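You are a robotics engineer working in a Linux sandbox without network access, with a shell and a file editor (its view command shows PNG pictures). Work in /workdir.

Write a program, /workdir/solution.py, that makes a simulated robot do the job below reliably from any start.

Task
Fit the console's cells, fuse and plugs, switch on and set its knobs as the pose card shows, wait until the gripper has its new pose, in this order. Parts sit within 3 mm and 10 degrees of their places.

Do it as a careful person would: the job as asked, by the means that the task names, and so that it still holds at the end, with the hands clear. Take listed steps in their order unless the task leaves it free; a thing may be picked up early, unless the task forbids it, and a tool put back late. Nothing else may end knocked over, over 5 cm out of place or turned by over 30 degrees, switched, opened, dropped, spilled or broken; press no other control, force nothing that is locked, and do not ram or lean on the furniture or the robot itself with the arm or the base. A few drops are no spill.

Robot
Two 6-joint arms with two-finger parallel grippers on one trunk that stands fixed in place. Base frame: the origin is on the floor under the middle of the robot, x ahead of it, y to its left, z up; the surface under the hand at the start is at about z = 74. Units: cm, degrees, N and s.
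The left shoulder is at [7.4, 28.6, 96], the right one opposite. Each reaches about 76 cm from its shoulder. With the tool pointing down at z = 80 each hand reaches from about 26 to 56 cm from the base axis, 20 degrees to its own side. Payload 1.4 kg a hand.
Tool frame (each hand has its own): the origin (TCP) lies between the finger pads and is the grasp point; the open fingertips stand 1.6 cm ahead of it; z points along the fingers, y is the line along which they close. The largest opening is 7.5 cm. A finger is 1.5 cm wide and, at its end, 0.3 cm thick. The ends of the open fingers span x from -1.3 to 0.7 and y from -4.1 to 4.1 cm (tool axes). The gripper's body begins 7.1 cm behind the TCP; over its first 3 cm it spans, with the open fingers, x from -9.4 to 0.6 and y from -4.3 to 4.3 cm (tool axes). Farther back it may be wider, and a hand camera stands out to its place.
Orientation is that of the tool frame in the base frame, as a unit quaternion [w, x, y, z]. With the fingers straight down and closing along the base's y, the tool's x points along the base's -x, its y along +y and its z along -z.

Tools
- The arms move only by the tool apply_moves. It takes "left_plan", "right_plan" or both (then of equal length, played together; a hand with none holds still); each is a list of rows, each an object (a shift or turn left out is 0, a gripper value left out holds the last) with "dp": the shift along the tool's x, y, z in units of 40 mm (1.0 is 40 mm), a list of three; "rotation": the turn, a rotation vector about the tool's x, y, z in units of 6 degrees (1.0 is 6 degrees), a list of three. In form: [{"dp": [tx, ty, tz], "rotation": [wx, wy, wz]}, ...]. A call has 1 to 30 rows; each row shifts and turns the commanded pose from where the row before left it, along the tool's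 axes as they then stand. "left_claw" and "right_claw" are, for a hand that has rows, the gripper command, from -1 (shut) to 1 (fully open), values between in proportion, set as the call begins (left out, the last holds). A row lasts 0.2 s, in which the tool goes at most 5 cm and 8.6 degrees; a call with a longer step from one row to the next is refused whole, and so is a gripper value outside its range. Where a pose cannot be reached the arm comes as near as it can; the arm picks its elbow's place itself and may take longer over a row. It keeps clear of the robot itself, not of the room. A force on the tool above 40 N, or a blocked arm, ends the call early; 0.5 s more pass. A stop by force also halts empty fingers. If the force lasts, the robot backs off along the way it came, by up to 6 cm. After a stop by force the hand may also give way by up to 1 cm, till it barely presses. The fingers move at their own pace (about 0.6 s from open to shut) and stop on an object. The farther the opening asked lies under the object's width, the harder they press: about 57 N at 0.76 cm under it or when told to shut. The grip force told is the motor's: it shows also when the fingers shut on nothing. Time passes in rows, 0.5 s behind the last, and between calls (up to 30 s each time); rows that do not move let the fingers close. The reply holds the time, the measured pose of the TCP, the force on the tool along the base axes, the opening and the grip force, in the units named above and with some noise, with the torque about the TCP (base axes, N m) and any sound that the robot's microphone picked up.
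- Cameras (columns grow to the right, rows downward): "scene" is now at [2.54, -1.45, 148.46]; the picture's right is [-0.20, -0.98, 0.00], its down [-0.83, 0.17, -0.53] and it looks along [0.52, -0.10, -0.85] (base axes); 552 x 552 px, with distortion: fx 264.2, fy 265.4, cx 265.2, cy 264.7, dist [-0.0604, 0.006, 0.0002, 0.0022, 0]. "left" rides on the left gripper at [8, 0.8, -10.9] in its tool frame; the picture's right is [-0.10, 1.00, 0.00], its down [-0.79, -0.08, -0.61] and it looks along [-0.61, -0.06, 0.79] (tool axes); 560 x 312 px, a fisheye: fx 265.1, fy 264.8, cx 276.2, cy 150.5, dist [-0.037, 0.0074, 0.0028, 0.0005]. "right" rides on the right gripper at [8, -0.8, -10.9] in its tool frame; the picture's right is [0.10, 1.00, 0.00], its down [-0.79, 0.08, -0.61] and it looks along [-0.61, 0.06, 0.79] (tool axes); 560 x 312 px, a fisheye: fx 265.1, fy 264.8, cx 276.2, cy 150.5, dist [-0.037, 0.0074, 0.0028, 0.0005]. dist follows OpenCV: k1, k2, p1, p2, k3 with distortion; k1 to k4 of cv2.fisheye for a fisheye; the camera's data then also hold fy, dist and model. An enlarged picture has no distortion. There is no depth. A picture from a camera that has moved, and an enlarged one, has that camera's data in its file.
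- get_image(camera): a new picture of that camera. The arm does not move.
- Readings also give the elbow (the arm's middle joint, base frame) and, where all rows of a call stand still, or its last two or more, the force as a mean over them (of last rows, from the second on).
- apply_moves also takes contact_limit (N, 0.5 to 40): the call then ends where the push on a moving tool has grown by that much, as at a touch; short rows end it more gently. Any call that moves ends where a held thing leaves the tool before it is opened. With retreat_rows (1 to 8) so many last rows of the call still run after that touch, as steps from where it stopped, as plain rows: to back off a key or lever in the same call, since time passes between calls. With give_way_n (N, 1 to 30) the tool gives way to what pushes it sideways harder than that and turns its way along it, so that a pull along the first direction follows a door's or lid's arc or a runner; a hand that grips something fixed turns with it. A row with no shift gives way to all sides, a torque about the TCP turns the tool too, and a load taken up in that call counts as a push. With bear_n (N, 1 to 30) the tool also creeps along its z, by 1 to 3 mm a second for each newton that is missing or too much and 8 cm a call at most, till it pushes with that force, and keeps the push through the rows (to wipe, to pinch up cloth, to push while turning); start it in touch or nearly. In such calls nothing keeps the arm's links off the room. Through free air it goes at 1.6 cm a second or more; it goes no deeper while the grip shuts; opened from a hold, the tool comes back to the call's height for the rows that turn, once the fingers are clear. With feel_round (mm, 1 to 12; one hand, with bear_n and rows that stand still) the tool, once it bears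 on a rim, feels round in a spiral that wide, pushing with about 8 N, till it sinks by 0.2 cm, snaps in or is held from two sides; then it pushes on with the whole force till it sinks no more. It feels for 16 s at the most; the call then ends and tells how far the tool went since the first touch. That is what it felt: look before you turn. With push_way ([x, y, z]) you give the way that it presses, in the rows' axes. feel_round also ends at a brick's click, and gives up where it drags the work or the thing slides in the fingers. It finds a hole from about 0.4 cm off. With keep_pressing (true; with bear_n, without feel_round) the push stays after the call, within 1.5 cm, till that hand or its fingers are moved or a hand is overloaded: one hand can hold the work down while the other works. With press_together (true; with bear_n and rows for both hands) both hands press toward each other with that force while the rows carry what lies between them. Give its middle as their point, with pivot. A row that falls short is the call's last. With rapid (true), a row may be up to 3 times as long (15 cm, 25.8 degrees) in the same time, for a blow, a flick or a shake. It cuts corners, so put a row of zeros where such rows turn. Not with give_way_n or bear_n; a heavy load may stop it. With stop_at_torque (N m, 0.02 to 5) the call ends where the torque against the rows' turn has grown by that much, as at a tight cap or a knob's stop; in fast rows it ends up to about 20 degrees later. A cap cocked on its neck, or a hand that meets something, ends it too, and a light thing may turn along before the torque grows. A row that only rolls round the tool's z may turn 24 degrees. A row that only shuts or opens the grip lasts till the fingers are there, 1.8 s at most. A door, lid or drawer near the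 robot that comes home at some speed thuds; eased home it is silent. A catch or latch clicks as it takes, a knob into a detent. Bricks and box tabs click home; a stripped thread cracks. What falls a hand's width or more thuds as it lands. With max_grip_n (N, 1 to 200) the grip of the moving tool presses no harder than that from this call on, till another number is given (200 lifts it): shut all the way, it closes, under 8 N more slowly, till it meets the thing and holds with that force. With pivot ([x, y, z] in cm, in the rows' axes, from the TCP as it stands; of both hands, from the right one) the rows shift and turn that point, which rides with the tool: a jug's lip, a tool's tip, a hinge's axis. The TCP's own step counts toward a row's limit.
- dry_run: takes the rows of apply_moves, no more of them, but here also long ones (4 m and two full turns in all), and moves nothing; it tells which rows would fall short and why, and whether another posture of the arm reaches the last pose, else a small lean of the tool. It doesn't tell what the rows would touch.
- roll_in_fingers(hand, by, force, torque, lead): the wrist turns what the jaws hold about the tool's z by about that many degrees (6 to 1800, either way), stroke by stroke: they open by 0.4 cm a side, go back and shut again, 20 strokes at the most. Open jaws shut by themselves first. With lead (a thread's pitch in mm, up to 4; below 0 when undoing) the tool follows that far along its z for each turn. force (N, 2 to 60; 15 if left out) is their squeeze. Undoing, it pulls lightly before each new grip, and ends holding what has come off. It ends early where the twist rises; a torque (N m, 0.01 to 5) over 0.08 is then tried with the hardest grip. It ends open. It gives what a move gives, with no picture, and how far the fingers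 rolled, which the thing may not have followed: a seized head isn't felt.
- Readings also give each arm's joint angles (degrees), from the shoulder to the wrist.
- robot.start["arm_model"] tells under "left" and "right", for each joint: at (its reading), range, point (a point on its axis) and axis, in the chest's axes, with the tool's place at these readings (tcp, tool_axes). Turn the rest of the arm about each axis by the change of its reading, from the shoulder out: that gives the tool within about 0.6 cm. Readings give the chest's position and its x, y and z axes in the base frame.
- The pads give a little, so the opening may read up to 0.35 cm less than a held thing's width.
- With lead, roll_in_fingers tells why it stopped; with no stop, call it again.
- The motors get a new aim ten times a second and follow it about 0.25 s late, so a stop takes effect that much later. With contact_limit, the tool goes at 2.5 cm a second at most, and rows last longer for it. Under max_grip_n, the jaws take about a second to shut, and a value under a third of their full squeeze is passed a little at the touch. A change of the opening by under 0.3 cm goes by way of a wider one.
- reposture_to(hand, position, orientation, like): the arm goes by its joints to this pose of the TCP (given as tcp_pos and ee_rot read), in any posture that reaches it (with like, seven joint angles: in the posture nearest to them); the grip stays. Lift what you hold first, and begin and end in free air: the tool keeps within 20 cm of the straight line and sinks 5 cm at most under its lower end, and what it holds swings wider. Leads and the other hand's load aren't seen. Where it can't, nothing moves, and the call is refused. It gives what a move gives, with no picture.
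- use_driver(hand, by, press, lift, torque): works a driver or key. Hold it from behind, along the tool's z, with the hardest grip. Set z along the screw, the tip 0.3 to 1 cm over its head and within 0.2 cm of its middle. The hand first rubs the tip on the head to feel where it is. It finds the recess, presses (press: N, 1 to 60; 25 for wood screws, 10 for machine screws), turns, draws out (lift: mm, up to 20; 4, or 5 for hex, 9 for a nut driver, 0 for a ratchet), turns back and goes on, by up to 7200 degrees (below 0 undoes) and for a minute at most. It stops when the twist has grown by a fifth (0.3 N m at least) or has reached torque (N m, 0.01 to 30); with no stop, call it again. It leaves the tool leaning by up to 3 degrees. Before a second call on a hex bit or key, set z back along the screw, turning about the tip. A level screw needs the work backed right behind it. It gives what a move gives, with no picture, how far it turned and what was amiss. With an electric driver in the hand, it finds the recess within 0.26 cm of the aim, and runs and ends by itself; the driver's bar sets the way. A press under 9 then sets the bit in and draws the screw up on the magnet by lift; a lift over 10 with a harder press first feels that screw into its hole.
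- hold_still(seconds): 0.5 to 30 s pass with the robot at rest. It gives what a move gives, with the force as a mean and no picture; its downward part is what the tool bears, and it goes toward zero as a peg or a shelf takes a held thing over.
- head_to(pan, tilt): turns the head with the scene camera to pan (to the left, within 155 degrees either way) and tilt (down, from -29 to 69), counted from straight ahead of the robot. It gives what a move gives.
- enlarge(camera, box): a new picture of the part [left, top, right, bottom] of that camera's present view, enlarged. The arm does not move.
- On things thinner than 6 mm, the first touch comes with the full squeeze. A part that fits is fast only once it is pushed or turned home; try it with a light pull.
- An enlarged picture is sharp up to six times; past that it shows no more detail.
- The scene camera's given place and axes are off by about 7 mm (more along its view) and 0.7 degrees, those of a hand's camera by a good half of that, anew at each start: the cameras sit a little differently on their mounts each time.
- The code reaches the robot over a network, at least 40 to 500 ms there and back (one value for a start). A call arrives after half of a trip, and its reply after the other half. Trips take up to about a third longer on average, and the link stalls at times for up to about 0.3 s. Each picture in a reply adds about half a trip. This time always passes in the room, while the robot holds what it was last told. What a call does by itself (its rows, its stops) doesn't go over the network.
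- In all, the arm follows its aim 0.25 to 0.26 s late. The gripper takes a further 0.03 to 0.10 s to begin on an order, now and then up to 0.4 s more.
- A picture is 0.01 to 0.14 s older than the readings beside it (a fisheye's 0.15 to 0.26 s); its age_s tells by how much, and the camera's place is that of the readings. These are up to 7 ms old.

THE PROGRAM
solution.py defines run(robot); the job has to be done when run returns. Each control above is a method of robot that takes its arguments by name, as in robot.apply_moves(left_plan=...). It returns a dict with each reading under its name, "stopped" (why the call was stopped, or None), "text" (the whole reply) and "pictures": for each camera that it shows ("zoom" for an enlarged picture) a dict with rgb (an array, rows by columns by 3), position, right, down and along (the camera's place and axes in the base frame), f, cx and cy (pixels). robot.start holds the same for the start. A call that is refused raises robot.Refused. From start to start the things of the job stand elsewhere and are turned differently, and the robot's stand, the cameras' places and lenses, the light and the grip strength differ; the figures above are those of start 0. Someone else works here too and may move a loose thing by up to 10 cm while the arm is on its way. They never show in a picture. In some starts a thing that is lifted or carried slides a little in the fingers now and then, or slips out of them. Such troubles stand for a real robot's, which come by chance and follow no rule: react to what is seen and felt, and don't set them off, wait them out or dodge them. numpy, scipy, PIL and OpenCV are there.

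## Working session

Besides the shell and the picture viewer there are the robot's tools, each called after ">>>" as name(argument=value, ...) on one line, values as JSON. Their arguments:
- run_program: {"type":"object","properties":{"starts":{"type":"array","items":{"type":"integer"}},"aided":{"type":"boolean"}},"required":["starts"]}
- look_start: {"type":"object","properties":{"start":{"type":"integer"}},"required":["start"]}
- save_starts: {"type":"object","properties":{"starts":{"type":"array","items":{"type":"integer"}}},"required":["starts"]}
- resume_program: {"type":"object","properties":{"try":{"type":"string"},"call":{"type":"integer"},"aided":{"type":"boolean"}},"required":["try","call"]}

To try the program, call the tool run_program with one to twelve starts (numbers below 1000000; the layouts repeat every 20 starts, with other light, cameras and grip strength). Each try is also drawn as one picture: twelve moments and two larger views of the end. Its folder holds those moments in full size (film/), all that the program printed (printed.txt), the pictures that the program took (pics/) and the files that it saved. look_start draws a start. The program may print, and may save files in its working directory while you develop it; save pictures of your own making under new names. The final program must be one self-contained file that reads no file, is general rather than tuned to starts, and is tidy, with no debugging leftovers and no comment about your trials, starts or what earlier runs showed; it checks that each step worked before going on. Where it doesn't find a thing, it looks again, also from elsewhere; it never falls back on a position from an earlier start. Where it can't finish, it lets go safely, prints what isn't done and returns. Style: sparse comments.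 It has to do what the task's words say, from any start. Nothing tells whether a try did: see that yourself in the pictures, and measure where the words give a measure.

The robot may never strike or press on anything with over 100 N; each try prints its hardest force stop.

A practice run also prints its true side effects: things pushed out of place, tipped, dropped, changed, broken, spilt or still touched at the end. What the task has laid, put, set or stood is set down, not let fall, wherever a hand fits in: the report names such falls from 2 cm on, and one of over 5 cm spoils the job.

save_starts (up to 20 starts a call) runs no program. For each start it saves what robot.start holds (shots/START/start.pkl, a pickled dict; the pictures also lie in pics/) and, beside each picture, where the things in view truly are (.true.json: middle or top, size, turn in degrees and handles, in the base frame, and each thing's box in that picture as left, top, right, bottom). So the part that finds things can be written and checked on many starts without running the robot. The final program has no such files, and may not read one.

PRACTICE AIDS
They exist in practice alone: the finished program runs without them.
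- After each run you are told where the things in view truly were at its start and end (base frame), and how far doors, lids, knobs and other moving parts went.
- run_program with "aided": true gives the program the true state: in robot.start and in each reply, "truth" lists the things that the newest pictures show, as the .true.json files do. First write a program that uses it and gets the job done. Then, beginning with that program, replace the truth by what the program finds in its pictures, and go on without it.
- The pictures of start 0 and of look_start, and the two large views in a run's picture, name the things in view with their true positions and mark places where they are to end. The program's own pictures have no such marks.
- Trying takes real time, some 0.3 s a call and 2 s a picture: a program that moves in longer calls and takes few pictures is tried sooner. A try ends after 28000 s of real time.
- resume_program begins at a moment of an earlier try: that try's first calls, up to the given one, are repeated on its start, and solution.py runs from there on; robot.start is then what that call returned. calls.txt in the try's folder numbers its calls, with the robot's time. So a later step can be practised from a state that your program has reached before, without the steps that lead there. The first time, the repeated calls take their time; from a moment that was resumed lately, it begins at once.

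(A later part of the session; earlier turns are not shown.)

>>> run_program(starts=[21,23,24,25,28,29,30,31])

```text
start 21: the program ran to its end; ended at 852 s after 576 calls; force stops 0; side effects: none; picture: runs/020_start21/film.png
truly, at the start (base frame, cm): console cell middle [39.3, -26.6, 76.0], turned -135.0 degrees; console cell middle [36.1, -23.4, 76.0], turned 45.0 degrees; console cell middle [32.9, -20.2, 76.0], turned -135.0 degrees; console cell middle [29.8, -17.0, 76.0], turned -135.0 degrees; red servo plug middle [53.1, -17.3, 76.4], turned -135.0 degrees; yellow servo plug middle [47.2, -23.3, 76.4], turned -135.0 degrees; green servo plug middle [56.1, -14.4, 76.4], turned -135.0 degrees; blue servo plug middle [50.1, -20.3, 76.4], turned -135.0 degrees; trainer arm middle [77.9, 5.5, 77.9], turned 45.0 degrees; console switch middle [38.0, -12.1, 78.7], turned to -12.0 degrees (shut -12.0, open 12.0); claw dial middle [41.9, -8.4, 79.4], turned to 54.0 degrees (shut 0.0, open 270.0); roll dial middle [46.2, -4.2, 79.4], turned to 135.0 degrees (shut 0.0, open 270.0); lift dial middle [50.4, 0.1, 79.4], turned to 0.0 degrees (shut 0.0, open 270.0); blue wiping cloth middle [34.4, -46.8, 75.4], its own corners [[35.5, -63.6, 74.1], [49.1, -50.3, 74.1], [32.1, -31.7, 74.1], [20.5, -42.4, 74.1]], 45% lying open; servo console middle [49.1, -6.0, 77.3], turned -135.0 degrees; pan dial middle [54.7, 4.3, 79.4], turned to 54.0 degrees (shut 0.0, open 270.0)
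truly, at the end (base frame, cm): console cell middle [45.2, -17.6, 79.2], turned -135.0 degrees; console cell middle [42.9, -15.3, 79.2], turned -135.0 degrees; console cell middle [47.7, -10.5, 79.2], turned -135.0 degrees; console cell middle [50.0, -12.8, 79.2], turned -135.0 degrees; console fuse middle [58.0, 1.9, 79.3], turned -135.0 degrees; red servo plug middle [61.1, -0.6, 79.8], turned -135.0 degrees; yellow servo plug middle [58.6, -3.1, 79.8], turned -136.0 degrees; green servo plug middle [56.2, -5.5, 79.8], turned -135.0 degrees; blue servo plug middle [53.8, -7.9, 79.8], turned -135.0 degrees; trainer arm middle [77.9, 5.5, 77.9], turned 45.0 degrees; blue wiping cloth middle [34.4, -46.8, 75.4], its own corners [[35.5, -63.6, 74.1], [49.1, -50.3, 74.1], [32.1, -31.7, 74.1], [20.5, -42.4, 74.1]], 45% lying open; console switch middle [38.0, -12.1, 78.7], turned to 12.0 degrees (shut -12.0, open 12.0); claw dial middle [42.0, -8.4, 79.4], turned to 188.6 degrees (shut 0.0, open 270.0); pan dial middle [54.7, 4.3, 79.4], turned to 160.4 degrees (shut 0.0, open 270.0); lift dial middle [50.4, 0.1, 79.4], turned to 134.9 degrees (shut 0.0, open 270.0); roll dial middle [46.2, -4.2, 79.4], turned to 214.7 degrees (shut 0.0, open 270.0)
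truly, parts that move: console switch turns from -12 (shut) to 12 (open) degrees: -12 at the start, -12 to 12 on the way, 12 at the end; claw dial turns from 0 (shut) to 270 (open) degrees: 54 at the start, 54 to 188.6 on the way, 188.6 at the end; roll dial turns from 0 (shut) to 270 (open) degrees: 135 at the start, 135 to 214.8 on the way, 214.7 at the end; lift dial turns from 0 (shut) to 270 (open) degrees: 0 at the start, 0 to 134.9 on the way, 134.9 at the end; pan dial turns from 0 (shut) to 270 (open) degrees: 54 at the start, 54 to 160.4 on the way, 160.4 at the end; trainer turntable turns from -68 (shut) to 68 (open) degrees: 40.5 at the start, 40.5 to 40.5 on the way, 40.5 at the end
Done.

start 23: the program ran to its end; ended at 742 s after 568 calls; force stops 0; side effects: none; picture: runs/020_start23/film.png
truly, at the start (base frame, cm): console cell middle [39.3, -26.6, 76.0], turned -135.0 degrees; console cell middle [36.1, -23.4, 76.0], turned 45.0 degrees; console cell middle [32.9, -20.2, 76.0], turned -135.0 degrees; console cell middle [29.8, -17.0, 76.0], turned -135.0 degrees; console fuse middle [60.1, 10.6, 75.9], turned -135.0 degrees; red servo plug middle [53.1, -17.3, 76.4], turned -135.0 degrees; yellow servo plug middle [47.2, -23.3, 76.4], turned -135.0 degrees; green servo plug middle [56.1, -14.4, 76.4], turned -135.0 degrees; blue servo plug middle [50.1, -20.3, 76.4], turned -135.0 degrees; trainer arm middle [77.9, 5.5, 77.9], turned 45.0 degrees; console switch middle [38.0, -12.1, 78.7], turned to -12.0 degrees (shut -12.0, open 12.0); claw dial middle [41.9, -8.4, 79.4], turned to 54.0 degrees (shut 0.0, open 270.0); roll dial middle [46.2, -4.2, 79.4], turned to 135.0 degrees (shut 0.0, open 270.0); lift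 dial middle [50.4, 0.1, 79.4], turned to 0.0 degrees (shut 0.0, open 270.0); servo console middle [49.1, -6.0, 77.3], turned -135.0 degrees; blue wiping cloth middle [34.4, -46.8, 75.4], its own corners [[35.5, -63.6, 74.1], [49.1, -50.3, 74.1], [32.1, -31.7, 74.1], [20.5, -42.4, 74.1]], 45% lying open
truly, at the end (base frame, cm): console cell middle [45.2, -17.6, 79.2], turned -135.0 degrees; console cell middle [42.8, -15.3, 79.2], turned -135.0 degrees; console cell middle [47.6, -10.5, 79.2], turned -135.0 degrees; console cell middle [50.0, -12.8, 79.2], turned -135.0 degrees; console fuse middle [58.0, 1.9, 79.3], turned -135.0 degrees; red servo plug middle [61.0, -0.7, 79.8], turned -135.0 degrees; yellow servo plug middle [58.6, -3.1, 79.8], turned -136.0 degrees; green servo plug middle [56.2, -5.5, 79.8], turned -136.0 degrees; blue servo plug middle [53.8, -7.9, 79.8], turned -135.0 degrees; trainer arm middle [77.9, 5.5, 77.9], turned 45.0 degrees; blue wiping cloth middle [34.4, -46.8, 75.4], its own corners [[35.5, -63.6, 74.1], [49.1, -50.3, 74.1], [32.1, -31.7, 74.1], [20.5, -42.4, 74.1]], 45% lying open; console switch middle [38.0, -12.1, 78.7], turned to 12.0 degrees (shut -12.0, open 12.0); claw dial middle [41.9, -8.4, 79.4], turned to 188.7 degrees (shut 0.0, open 270.0); pan dial middle [54.6, 4.3, 79.4], turned to 161.0 degrees (shut 0.0, open 270.0); lift dial middle [50.4, 0.1, 79.4], turned to 133.3 degrees (shut 0.0, open 270.0); roll dial middle [46.2, -4.2, 79.4], turned to 215.1 degrees (shut 0.0, open 270.0)
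truly, parts that move: console switch turns from -12 (shut) to 12 (open) degrees: -12 at the start, -12 to 12 on the way, 12 at the end; claw dial turns from 0 (shut) to 270 (open) degrees: 54 at the start, 53.7 to 188.7 on the way, 188.7 at the end; roll dial turns from 0 (shut) to 270 (open) degrees: 135 at the start, 135 to 215.2 on the way, 215.1 at the end; lift dial turns from 0 (shut) to 270 (open) degrees: 0 at the start, 0 to 133.4 on the way, 133.3 at the end; pan dial turns from 0 (shut) to 270 (open) degrees: 54 at the start, 53.3 to 161 on the way, 161 at the end
Done.

start 24: the program ran to its end; ended at 581 s after 544 calls; force stops 0; side effects: none; picture: runs/020_start24/film.png
truly, at the start (base frame, cm): console cell middle [39.3, -26.6, 76.0], turned -135.0 degrees; console cell middle [36.1, -23.4, 76.0], turned 45.0 degrees; console cell middle [32.9, -20.2, 76.0], turned -135.0 degrees; console cell middle [29.8, -17.0, 76.0], turned -135.0 degrees; console fuse middle [60.1, 10.6, 75.9], turned -135.0 degrees; red servo plug middle [53.1, -17.3, 76.4], turned -135.0 degrees; yellow servo plug middle [47.2, -23.3, 76.4], turned -135.0 degrees; green servo plug middle [56.1, -14.4, 76.4], turned -135.0 degrees; blue servo plug middle [50.1, -20.3, 76.4], turned -135.0 degrees; trainer arm middle [77.9, 5.5, 77.9], turned 45.0 degrees; console switch middle [38.0, -12.1, 78.7], turned to -12.0 degrees (shut -12.0, open 12.0); claw dial middle [41.9, -8.4, 79.4], turned to 54.0 degrees (shut 0.0, open 270.0); roll dial middle [46.2, -4.2, 79.4], turned to 135.0 degrees (shut 0.0, open 270.0); blue wiping cloth middle [34.4, -46.8, 75.4], its own corners [[35.5, -63.6, 74.1], [49.1, -50.3, 74.1], [32.1, -31.7, 74.1],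 [20.5, -42.4, 74.1]], 45% lying open; lift dial middle [50.4, 0.1, 79.4], turned to 0.0 degrees (shut 0.0, open 270.0); servo console middle [49.1, -6.0, 77.3], turned -135.0 degrees
truly, at the end (base frame, cm): console cell middle [45.2, -17.6, 79.2], turned -136.0 degrees; console cell middle [42.8, -15.3, 79.2], turned -136.0 degrees; console cell middle [47.6, -10.5, 79.2], turned -135.0 degrees; console cell middle [50.0, -12.8, 79.2], turned -135.0 degrees; console fuse middle [58.0, 1.8, 79.4], turned -134.0 degrees; red servo plug middle [61.0, -0.7, 79.8], turned -135.0 degrees; yellow servo plug middle [58.6, -3.1, 79.8], turned -135.0 degrees; green servo plug middle [56.2, -5.5, 79.8], turned -135.0 degrees; blue servo plug middle [53.8, -7.9, 79.8], turned -135.0 degrees; trainer arm middle [77.9, 5.5, 77.9], turned 45.0 degrees; blue wiping cloth middle [34.4, -46.8, 75.4], its own corners [[35.5, -63.6, 74.1], [49.1, -50.3, 74.1], [32.1, -31.7, 74.1], [20.5, -42.4, 74.1]], 45% lying open; console switch middle [38.0, -12.1, 78.7], turned to 12.0 degrees (shut -12.0, open 12.0); claw dial middle [41.9, -8.4, 79.4], turned to 188.8 degrees (shut 0.0, open 270.0); pan dial middle [54.7, 4.3, 79.4], turned to 160.5 degrees (shut 0.0, open 270.0); lift dial middle [50.4, 0.1, 79.4], turned to 135.8 degrees (shut 0.0, open 270.0); roll dial middle [46.2, -4.2, 79.4], turned to 214.0 degrees (shut 0.0, open 270.0)
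truly, parts that move: console switch turns from -12 (shut) to 12 (open) degrees: -12 at the start, -12 to 12 on the way, 12 at the end; claw dial turns from 0 (shut) to 270 (open) degrees: 54 at the start, 53.7 to 188.8 on the way, 188.8 at the end; roll dial turns from 0 (shut) to 270 (open) degrees: 135 at the start, 135 to 214.1 on the way, 214 at the end; lift dial turns from 0 (shut) to 270 (open) degrees: 0 at the start, 0 to 135.8 on the way, 135.8 at the end; pan dial turns from 0 (shut) to 270 (open) degrees: 54 at the start, 53.1 to 160.5 on the way, 160.5 at the end; trainer turntable turns from -68 (shut) to 68 (open) degrees: 40.5 at the start, 40.5 to 40.5 on the way, 40.5 at the end
Done.

start 25: the program ran to its end; ended at 705 s after 584 calls; force stops 0; side effects: none; picture: runs/020_start25/film.png
truly, at the start (base frame, cm): console cell middle [39.3, -26.6, 76.0], turned -135.0 degrees; console cell middle [36.1, -23.4, 76.0], turned 45.0 degrees; console cell middle [32.9, -20.2, 76.0], turned -135.0 degrees; console cell middle [29.8, -17.0, 76.0], turned -135.0 degrees; console fuse middle [60.1, 10.6, 75.9], turned -135.0 degrees; red servo plug middle [53.1, -17.3, 76.4], turned -135.0 degrees; yellow servo plug middle [47.2, -23.3, 76.4], turned -135.0 degrees; green servo plug middle [56.1, -14.4, 76.4], turned -135.0 degrees; blue servo plug middle [50.1, -20.3, 76.4], turned -135.0 degrees; trainer arm middle [77.9, 5.5, 77.9], turned 45.0 degrees; claw dial middle [41.9, -8.4, 79.4], turned to 54.0 degrees (shut 0.0, open 270.0); console switch middle [38.0, -12.1, 78.7], turned to -12.0 degrees (shut -12.0, open 12.0); roll dial middle [46.2, -4.2, 79.4], turned to 135.0 degrees (shut 0.0, open 270.0);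 lift dial middle [50.4, 0.1, 79.4], turned to 0.0 degrees (shut 0.0, open 270.0); blue wiping cloth middle [34.4, -46.8, 75.4], its own corners [[35.5, -63.6, 74.1], [49.1, -50.3, 74.1], [32.1, -31.7, 74.1], [20.5, -42.4, 74.1]], 45% lying open; servo console middle [49.1, -6.0, 77.3], turned -135.0 degrees
truly, at the end (base frame, cm): console cell middle [45.2, -17.6, 79.2], turned -135.0 degrees; console cell middle [42.9, -15.3, 79.2], turned -135.0 degrees; console cell middle [47.7, -10.5, 79.2], turned -135.0 degrees; console cell middle [50.0, -12.8, 79.2], turned -135.0 degrees; console fuse middle [58.0, 1.8, 79.3], turned -135.0 degrees; red servo plug middle [61.0, -0.6, 79.8], turned -135.0 degrees; yellow servo plug middle [58.6, -3.1, 79.8], turned -136.0 degrees; green servo plug middle [56.2, -5.5, 79.8], turned -136.0 degrees; blue servo plug middle [53.8, -7.9, 79.8], turned -135.0 degrees; trainer arm middle [77.9, 5.5, 77.9], turned 45.0 degrees; blue wiping cloth middle [34.4, -46.8, 75.4], its own corners [[35.5, -63.6, 74.1], [49.1, -50.3, 74.1], [32.1, -31.7, 74.1], [20.5, -42.4, 74.1]], 45% lying open; console switch middle [38.0, -12.1, 78.7], turned to 12.0 degrees (shut -12.0, open 12.0); claw dial middle [41.9, -8.4, 79.4], turned to 188.9 degrees (shut 0.0, open 270.0); pan dial middle [54.7, 4.3, 79.4], turned to 161.0 degrees (shut 0.0, open 270.0); lift dial middle [50.4, 0.1, 79.4], turned to 133.4 degrees (shut 0.0, open 270.0); roll dial middle [46.2, -4.2, 79.4], turned to 214.4 degrees (shut 0.0, open 270.0)
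truly, parts that move: claw dial turns from 0 (shut) to 270 (open) degrees: 54 at the start, 54 to 188.9 on the way, 188.9 at the end; console switch turns from -12 (shut) to 12 (open) degrees: -12 at the start, -12 to 12 on the way, 12 at the end; roll dial turns from 0 (shut) to 270 (open) degrees: 135 at the start, 135 to 214.4 on the way, 214.4 at the end; lift dial turns from 0 (shut) to 270 (open) degrees: 0 at the start, 0 to 133.5 on the way, 133.4 at the end; pan dial turns from 0 (shut) to 270 (open) degrees: 54 at the start, 53.7 to 161 on the way, 161 at the end; trainer turntable turns from -68 (shut) to 68 (open) degrees: 40.5 at the start, 40.5 to 40.5 on the way, 40.5 at the end
Done.

start 28: the program ran to its end; ended at 759 s after 592 calls; force stops 0; side effects: none; picture: runs/020_start28/film.png
truly, at the start (base frame, cm): console cell middle [39.3, -26.6, 76.0], turned -135.0 degrees; console cell middle [36.1, -23.4, 76.0], turned 45.0 degrees; console cell middle [32.9, -20.2, 76.0], turned -135.0 degrees; console cell middle [29.8, -17.0, 76.0], turned -135.0 degrees; console fuse middle [60.1, 10.6, 75.9], turned -135.0 degrees; red servo plug middle [53.1, -17.3, 76.4], turned -135.0 degrees; yellow servo plug middle [47.2, -23.3, 76.4], turned -135.0 degrees; green servo plug middle [56.1, -14.4, 76.4], turned -135.0 degrees; blue servo plug middle [50.1, -20.3, 76.4], turned -135.0 degrees; trainer arm middle [77.9, 5.5, 77.9], turned 45.0 degrees; claw dial middle [41.9, -8.4, 79.4], turned to 54.0 degrees (shut 0.0, open 270.0); console switch middle [38.0, -12.1, 78.7], turned to -12.0 degrees (shut -12.0, open 12.0); roll dial middle [46.2, -4.2, 79.4], turned to 135.0 degrees (shut 0.0, open 270.0); lift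 dial middle [50.4, 0.1, 79.4], turned to 0.0 degrees (shut 0.0, open 270.0); blue wiping cloth middle [34.4, -46.8, 75.4], its own corners [[35.5, -63.6, 74.1], [49.1, -50.3, 74.1], [32.1, -31.7, 74.1], [20.5, -42.4, 74.1]], 45% lying open; servo console middle [49.1, -6.0, 77.3], turned -135.0 degrees
truly, at the end (base frame, cm): console cell middle [45.2, -17.6, 79.2], turned -135.0 degrees; console cell middle [42.9, -15.3, 79.2], turned -135.0 degrees; console cell middle [47.7, -10.4, 79.2], turned -135.0 degrees; console cell middle [50.0, -12.8, 79.2], turned -135.0 degrees; console fuse middle [58.0, 1.9, 79.3], turned -135.0 degrees; red servo plug middle [61.0, -0.6, 79.8], turned -135.0 degrees; yellow servo plug middle [58.6, -3.0, 79.8], turned -136.0 degrees; green servo plug middle [56.2, -5.4, 79.8], turned -135.0 degrees; blue servo plug middle [53.8, -7.8, 79.8], turned -135.0 degrees; trainer arm middle [77.9, 5.5, 77.9], turned 45.0 degrees; blue wiping cloth middle [34.4, -46.8, 75.4], its own corners [[35.5, -63.6, 74.1], [49.1, -50.3, 74.1], [32.1, -31.7, 74.1], [20.5, -42.4, 74.1]], 45% lying open; console switch middle [38.0, -12.1, 78.7], turned to 12.0 degrees (shut -12.0, open 12.0); claw dial middle [41.9, -8.4, 79.4], turned to 189.6 degrees (shut 0.0, open 270.0); pan dial middle [54.7, 4.3, 79.4], turned to 161.7 degrees (shut 0.0, open 270.0); lift dial middle [50.4, 0.1, 79.4], turned to 136.4 degrees (shut 0.0, open 270.0); roll dial middle [46.2, -4.2, 79.4], turned to 215.6 degrees (shut 0.0, open 270.0)
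truly, parts that move: claw dial turns from 0 (shut) to 270 (open) degrees: 54 at the start, 54 to 189.6 on the way, 189.6 at the end; console switch turns from -12 (shut) to 12 (open) degrees: -12 at the start, -12 to 12 on the way, 12 at the end; roll dial turns from 0 (shut) to 270 (open) degrees: 135 at the start, 135 to 215.6 on the way, 215.6 at the end; lift dial turns from 0 (shut) to 270 (open) degrees: 0 at the start, 0 to 136.4 on the way, 136.4 at the end; pan dial turns from 0 (shut) to 270 (open) degrees: 54 at the start, 54 to 161.7 on the way, 161.7 at the end
Done.

start 29: the program ran to its end; ended at 2090 s after 1699 calls; force stops 0; side effects: none; picture: runs/020_start29/film.png
truly, at the start (base frame, cm): console cell middle [39.3, -26.6, 76.0], turned -135.0 degrees; console cell middle [36.1, -23.4, 76.0], turned 45.0 degrees; console cell middle [32.9, -20.2, 76.0], turned -135.0 degrees; console cell middle [29.8, -17.0, 76.0], turned -135.0 degrees; red servo plug middle [53.1, -17.3, 76.4], turned -135.0 degrees; yellow servo plug middle [47.2, -23.3, 76.4], turned -135.0 degrees; green servo plug middle [56.1, -14.4, 76.4], turned -135.0 degrees; blue servo plug middle [50.1, -20.3, 76.4], turned -135.0 degrees; trainer arm middle [77.9, 5.5, 77.9], turned 45.0 degrees; console switch middle [38.0, -12.1, 78.7], turned to -12.0 degrees (shut -12.0, open 12.0); claw dial middle [41.9, -8.4, 79.4], turned to 54.0 degrees (shut 0.0, open 270.0); roll dial middle [46.2, -4.2, 79.4], turned to 135.0 degrees (shut 0.0, open 270.0); blue wiping cloth middle [34.4, -46.8, 75.4], its own corners [[35.5, -63.6, 74.1], [49.1, -50.3, 74.1], [32.1, -31.7, 74.1], [20.5, -42.4, 74.1]], 45% lying open; lift dial middle [50.4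, 0.1, 79.4], turned to 0.0 degrees (shut 0.0, open 270.0); servo console middle [49.1, -6.0, 77.3], turned -135.0 degrees; pan dial middle [54.7, 4.3, 79.4], turned to 54.0 degrees (shut 0.0, open 270.0)
truly, at the end (base frame, cm): console cell middle [47.9, -10.3, 79.2], turned -135.0 degrees; console cell middle [45.4, -17.5, 79.2], turned -135.0 degrees; console cell middle [50.2, -12.7, 79.2], turned -135.0 degrees; console cell middle [28.1, -18.8, 76.0], turned -133.0 degrees; red servo plug middle [53.1, -17.3, 76.4], turned -135.0 degrees; yellow servo plug middle [47.2, -23.3, 76.4], turned -135.0 degrees; green servo plug middle [56.1, -14.4, 76.4], turned -135.0 degrees; blue servo plug middle [50.1, -20.3, 76.4], turned -135.0 degrees; trainer arm middle [77.9, 5.5, 77.9], turned 45.0 degrees; blue wiping cloth middle [34.4, -46.8, 75.4], its own corners [[35.5, -63.6, 74.1], [49.1, -50.3, 74.1], [32.1, -31.7, 74.1], [20.5, -42.4, 74.1]], 45% lying open; console switch middle [38.2, -12.0, 78.7], turned to -12.0 degrees (shut -12.0, open 12.0); claw dial middle [42.1, -8.3, 79.4], turned to 54.0 degrees (shut 0.0, open 270.0); pan dial middle [54.8, 4.5, 79.4], turned to 54.0 degrees (shut 0.0, open 270.0); lift dial middle [50.6, 0.2, 79.4], turned to 0.0 degrees (shut 0.0, open 270.0); roll dial middle [46.4, -4.0, 79.4], turned to 135.0 degrees (shut 0.0, open 270.0); lift servo lead middle [60.8, -17.7, 75.4]
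truly, parts that move: console switch turns from -12 (shut) to 12 (open) degrees: -12 at the start, -12 to -12 on the way, -12 at the end; claw dial turns from 0 (shut) to 270 (open) degrees: 54 at the start, 54 to 54 on the way, 54 at the end; roll dial turns from 0 (shut) to 270 (open) degrees: 135 at the start, 135 to 135 on the way, 135 at the end; lift dial turns from 0 (shut) to 270 (open) degrees: 0 at the start, 0 to 0 on the way, 0 at the end; pan dial turns from 0 (shut) to 270 (open) degrees: 54 at the start, 54 to 54 on the way, 54 at the end
Trying again: the cell is not where it was
Trying again: the cell does not go to its place
Trying again: the cell does not go to its place
Trying again: the cell does not go to its place
Trying again: the cell does not go to its place
Trying again: the cell does not go to its place
Trying again: the cell was not gripped
Trying again: the cell does not go to its place
Stopped: the cell was not gripped. Not done: cell 4, fuse, red plug, yellow plug, green plug, blue plug, switch, knobs, waiting for the new pose.

start 30: the program ran to its end; ended at 583 s after 562 calls; force stops 0; side effects: none; picture: runs/020_start30/film.png
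truly, at the start (base frame, cm): console cell middle [39.3, -26.6, 76.0], turned -135.0 degrees; console cell middle [36.1, -23.4, 76.0], turned 45.0 degrees; console cell middle [32.9, -20.2, 76.0], turned -135.0 degrees; console cell middle [29.8, -17.0, 76.0], turned -135.0 degrees; console fuse middle [60.1, 10.6, 75.9], turned -135.0 degrees; red servo plug middle [53.1, -17.3, 76.4], turned -135.0 degrees; yellow servo plug middle [47.2, -23.3, 76.4], turned -135.0 degrees; green servo plug middle [56.1, -14.4, 76.4], turned -135.0 degrees; blue servo plug middle [50.1, -20.3, 76.4], turned -135.0 degrees; trainer arm middle [77.9, 5.5, 77.9], turned 45.0 degrees; console switch middle [38.0, -12.1, 78.7], turned to -12.0 degrees (shut -12.0, open 12.0); claw dial middle [41.9, -8.4, 79.4], turned to 54.0 degrees (shut 0.0, open 270.0); roll dial middle [46.2, -4.2, 79.4], turned to 135.0 degrees (shut 0.0, open 270.0); lift dial middle [50.4, 0.1, 79.4], turned to 0.0 degrees (shut 0.0, open 270.0); servo console middle [49.1, -6.0, 77.3], turned -135.0 degrees; blue wiping cloth middle [34.4, -46.8, 75.4], its own corners [[35.5, -63.6, 74.1], [49.1, -50.3, 74.1], [32.1, -31.7, 74.1], [20.5, -42.4, 74.1]], 45% lying open
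truly, at the end (base frame, cm): console cell middle [45.2, -17.6, 79.2], turned -135.0 degrees; console cell middle [42.8, -15.3, 79.2], turned -136.0 degrees; console cell middle [47.7, -10.5, 79.2], turned -135.0 degrees; console cell middle [50.0, -12.8, 79.2], turned -136.0 degrees; console fuse middle [58.0, 1.8, 79.3], turned -135.0 degrees; red servo plug middle [61.0, -0.7, 79.8], turned -135.0 degrees; yellow servo plug middle [58.6, -3.1, 79.8], turned -136.0 degrees; green servo plug middle [56.2, -5.5, 79.8], turned -135.0 degrees; blue servo plug middle [53.8, -7.9, 79.8], turned -135.0 degrees; trainer arm middle [77.9, 5.5, 77.9], turned 45.0 degrees; blue wiping cloth middle [34.4, -46.8, 75.4], its own corners [[35.5, -63.6, 74.1], [49.1, -50.3, 74.1], [32.1, -31.7, 74.1], [20.5, -42.4, 74.1]], 45% lying open; console switch middle [38.0, -12.1, 78.7], turned to 12.0 degrees (shut -12.0, open 12.0); claw dial middle [41.9, -8.4, 79.4], turned to 188.8 degrees (shut 0.0, open 270.0); pan dial middle [54.7, 4.3, 79.4], turned to 161.8 degrees (shut 0.0, open 270.0); lift dial middle [50.4, 0.1, 79.4], turned to 134.4 degrees (shut 0.0, open 270.0); roll dial middle [46.2, -4.2, 79.4], turned to 214.8 degrees (shut 0.0, open 270.0)
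truly, parts that move: console switch turns from -12 (shut) to 12 (open) degrees: -12 at the start, -12 to 12 on the way, 12 at the end; claw dial turns from 0 (shut) to 270 (open) degrees: 54 at the start, 54 to 188.8 on the way, 188.8 at the end; roll dial turns from 0 (shut) to 270 (open) degrees: 135 at the start, 135 to 214.8 on the way, 214.8 at the end; lift dial turns from 0 (shut) to 270 (open) degrees: 0 at the start, 0 to 134.4 on the way, 134.4 at the end; pan dial turns from 0 (shut) to 270 (open) degrees: 54 at the start, 53.5 to 161.8 on the way, 161.8 at the end; trainer turntable turns from -68 (shut) to 68 (open) degrees: 40.5 at the start, 40.5 to 40.5 on the way, 40.5 at the end
Done.

start 31: the program ran to its end; ended at 821 s after 572 calls; force stops 0; side effects: none; picture: runs/020_start31/film.png
truly, at the start (base frame, cm): console cell middle [39.3, -26.6, 76.0], turned -135.0 degrees; console cell middle [36.1, -23.4, 76.0], turned 45.0 degrees; console cell middle [32.9, -20.2, 76.0], turned -135.0 degrees; console cell middle [29.8, -17.0, 76.0], turned -135.0 degrees; console fuse middle [60.1, 10.6, 75.9], turned -135.0 degrees; red servo plug middle [53.1, -17.3, 76.4], turned -135.0 degrees; yellow servo plug middle [47.2, -23.3, 76.4], turned -135.0 degrees; green servo plug middle [56.1, -14.4, 76.4], turned -135.0 degrees; blue servo plug middle [50.1, -20.3, 76.4], turned -135.0 degrees; trainer arm middle [77.9, 5.5, 77.9], turned 45.0 degrees; claw dial middle [41.9, -8.4, 79.4], turned to 54.0 degrees (shut 0.0, open 270.0); console switch middle [38.0, -12.1, 78.7], turned to -12.0 degrees (shut -12.0, open 12.0); roll dial middle [46.2, -4.2, 79.4], turned to 135.0 degrees (shut 0.0, open 270.0);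 lift dial middle [50.4, 0.1, 79.4], turned to 0.0 degrees (shut 0.0, open 270.0); servo console middle [49.1, -6.0, 77.3], turned -135.0 degrees; blue wiping cloth middle [34.4, -46.8, 75.4], its own corners [[35.5, -63.6, 74.1], [49.1, -50.3, 74.1], [32.1, -31.7, 74.1], [20.5, -42.4, 74.1]], 45% lying open
truly, at the end (base frame, cm): console cell middle [45.2, -17.6, 79.2], turned -135.0 degrees; console cell middle [42.9, -15.3, 79.2], turned -135.0 degrees; console cell middle [47.7, -10.5, 79.2], turned -135.0 degrees; console cell middle [50.0, -12.8, 79.2], turned -135.0 degrees; console fuse middle [58.0, 1.9, 79.3], turned -135.0 degrees; red servo plug middle [61.0, -0.7, 79.8], turned -135.0 degrees; yellow servo plug middle [58.6, -3.1, 79.8], turned -136.0 degrees; green servo plug middle [56.2, -5.5, 79.8], turned -136.0 degrees; blue servo plug middle [53.8, -7.9, 79.8], turned -135.0 degrees; trainer arm middle [77.9, 5.5, 77.9], turned 45.0 degrees; blue wiping cloth middle [34.4, -46.8, 75.4], its own corners [[35.5, -63.6, 74.1], [49.1, -50.3, 74.1], [32.1, -31.7, 74.1], [20.5, -42.4, 74.1]], 45% lying open; console switch middle [38.0, -12.1, 78.7], turned to 12.0 degrees (shut -12.0, open 12.0); claw dial middle [41.9, -8.4, 79.4], turned to 188.0 degrees (shut 0.0, open 270.0); pan dial middle [54.7, 4.3, 79.4], turned to 160.4 degrees (shut 0.0, open 270.0); lift dial middle [50.4, 0.1, 79.4], turned to 136.1 degrees (shut 0.0, open 270.0); roll dial middle [46.2, -4.2, 79.4], turned to 215.6 degrees (shut 0.0, open 270.0)
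truly, parts that move: claw dial turns from 0 (shut) to 270 (open) degrees: 54 at the start, 53.9 to 188 on the way, 188 at the end; console switch turns from -12 (shut) to 12 (open) degrees: -12 at the start, -12 to 12 on the way, 12 at the end; roll dial turns from 0 (shut) to 270 (open) degrees: 135 at the start, 135 to 215.7 on the way, 215.6 at the end; lift dial turns from 0 (shut) to 270 (open) degrees: 0 at the start, 0 to 136.1 on the way, 136.1 at the end; pan dial turns from 0 (shut) to 270 (open) degrees: 54 at the start, 53.7 to 160.5 on the way, 160.4 at the end
Done.
```

```bash
cd /workdir; ls; wc -l src/*.py; mkdir -p keep/src_v3 && cp src/*.py keep/src_v3/
```

```text
__pycache__
dev
keep
pics
runs
shots
solution.py
src
start0
  141 src/a_base.py
  255 src/b_view.py
  256 src/c_parts.py
  295 src/d_hand.py
  386 src/e_job.py
 1333 total
```

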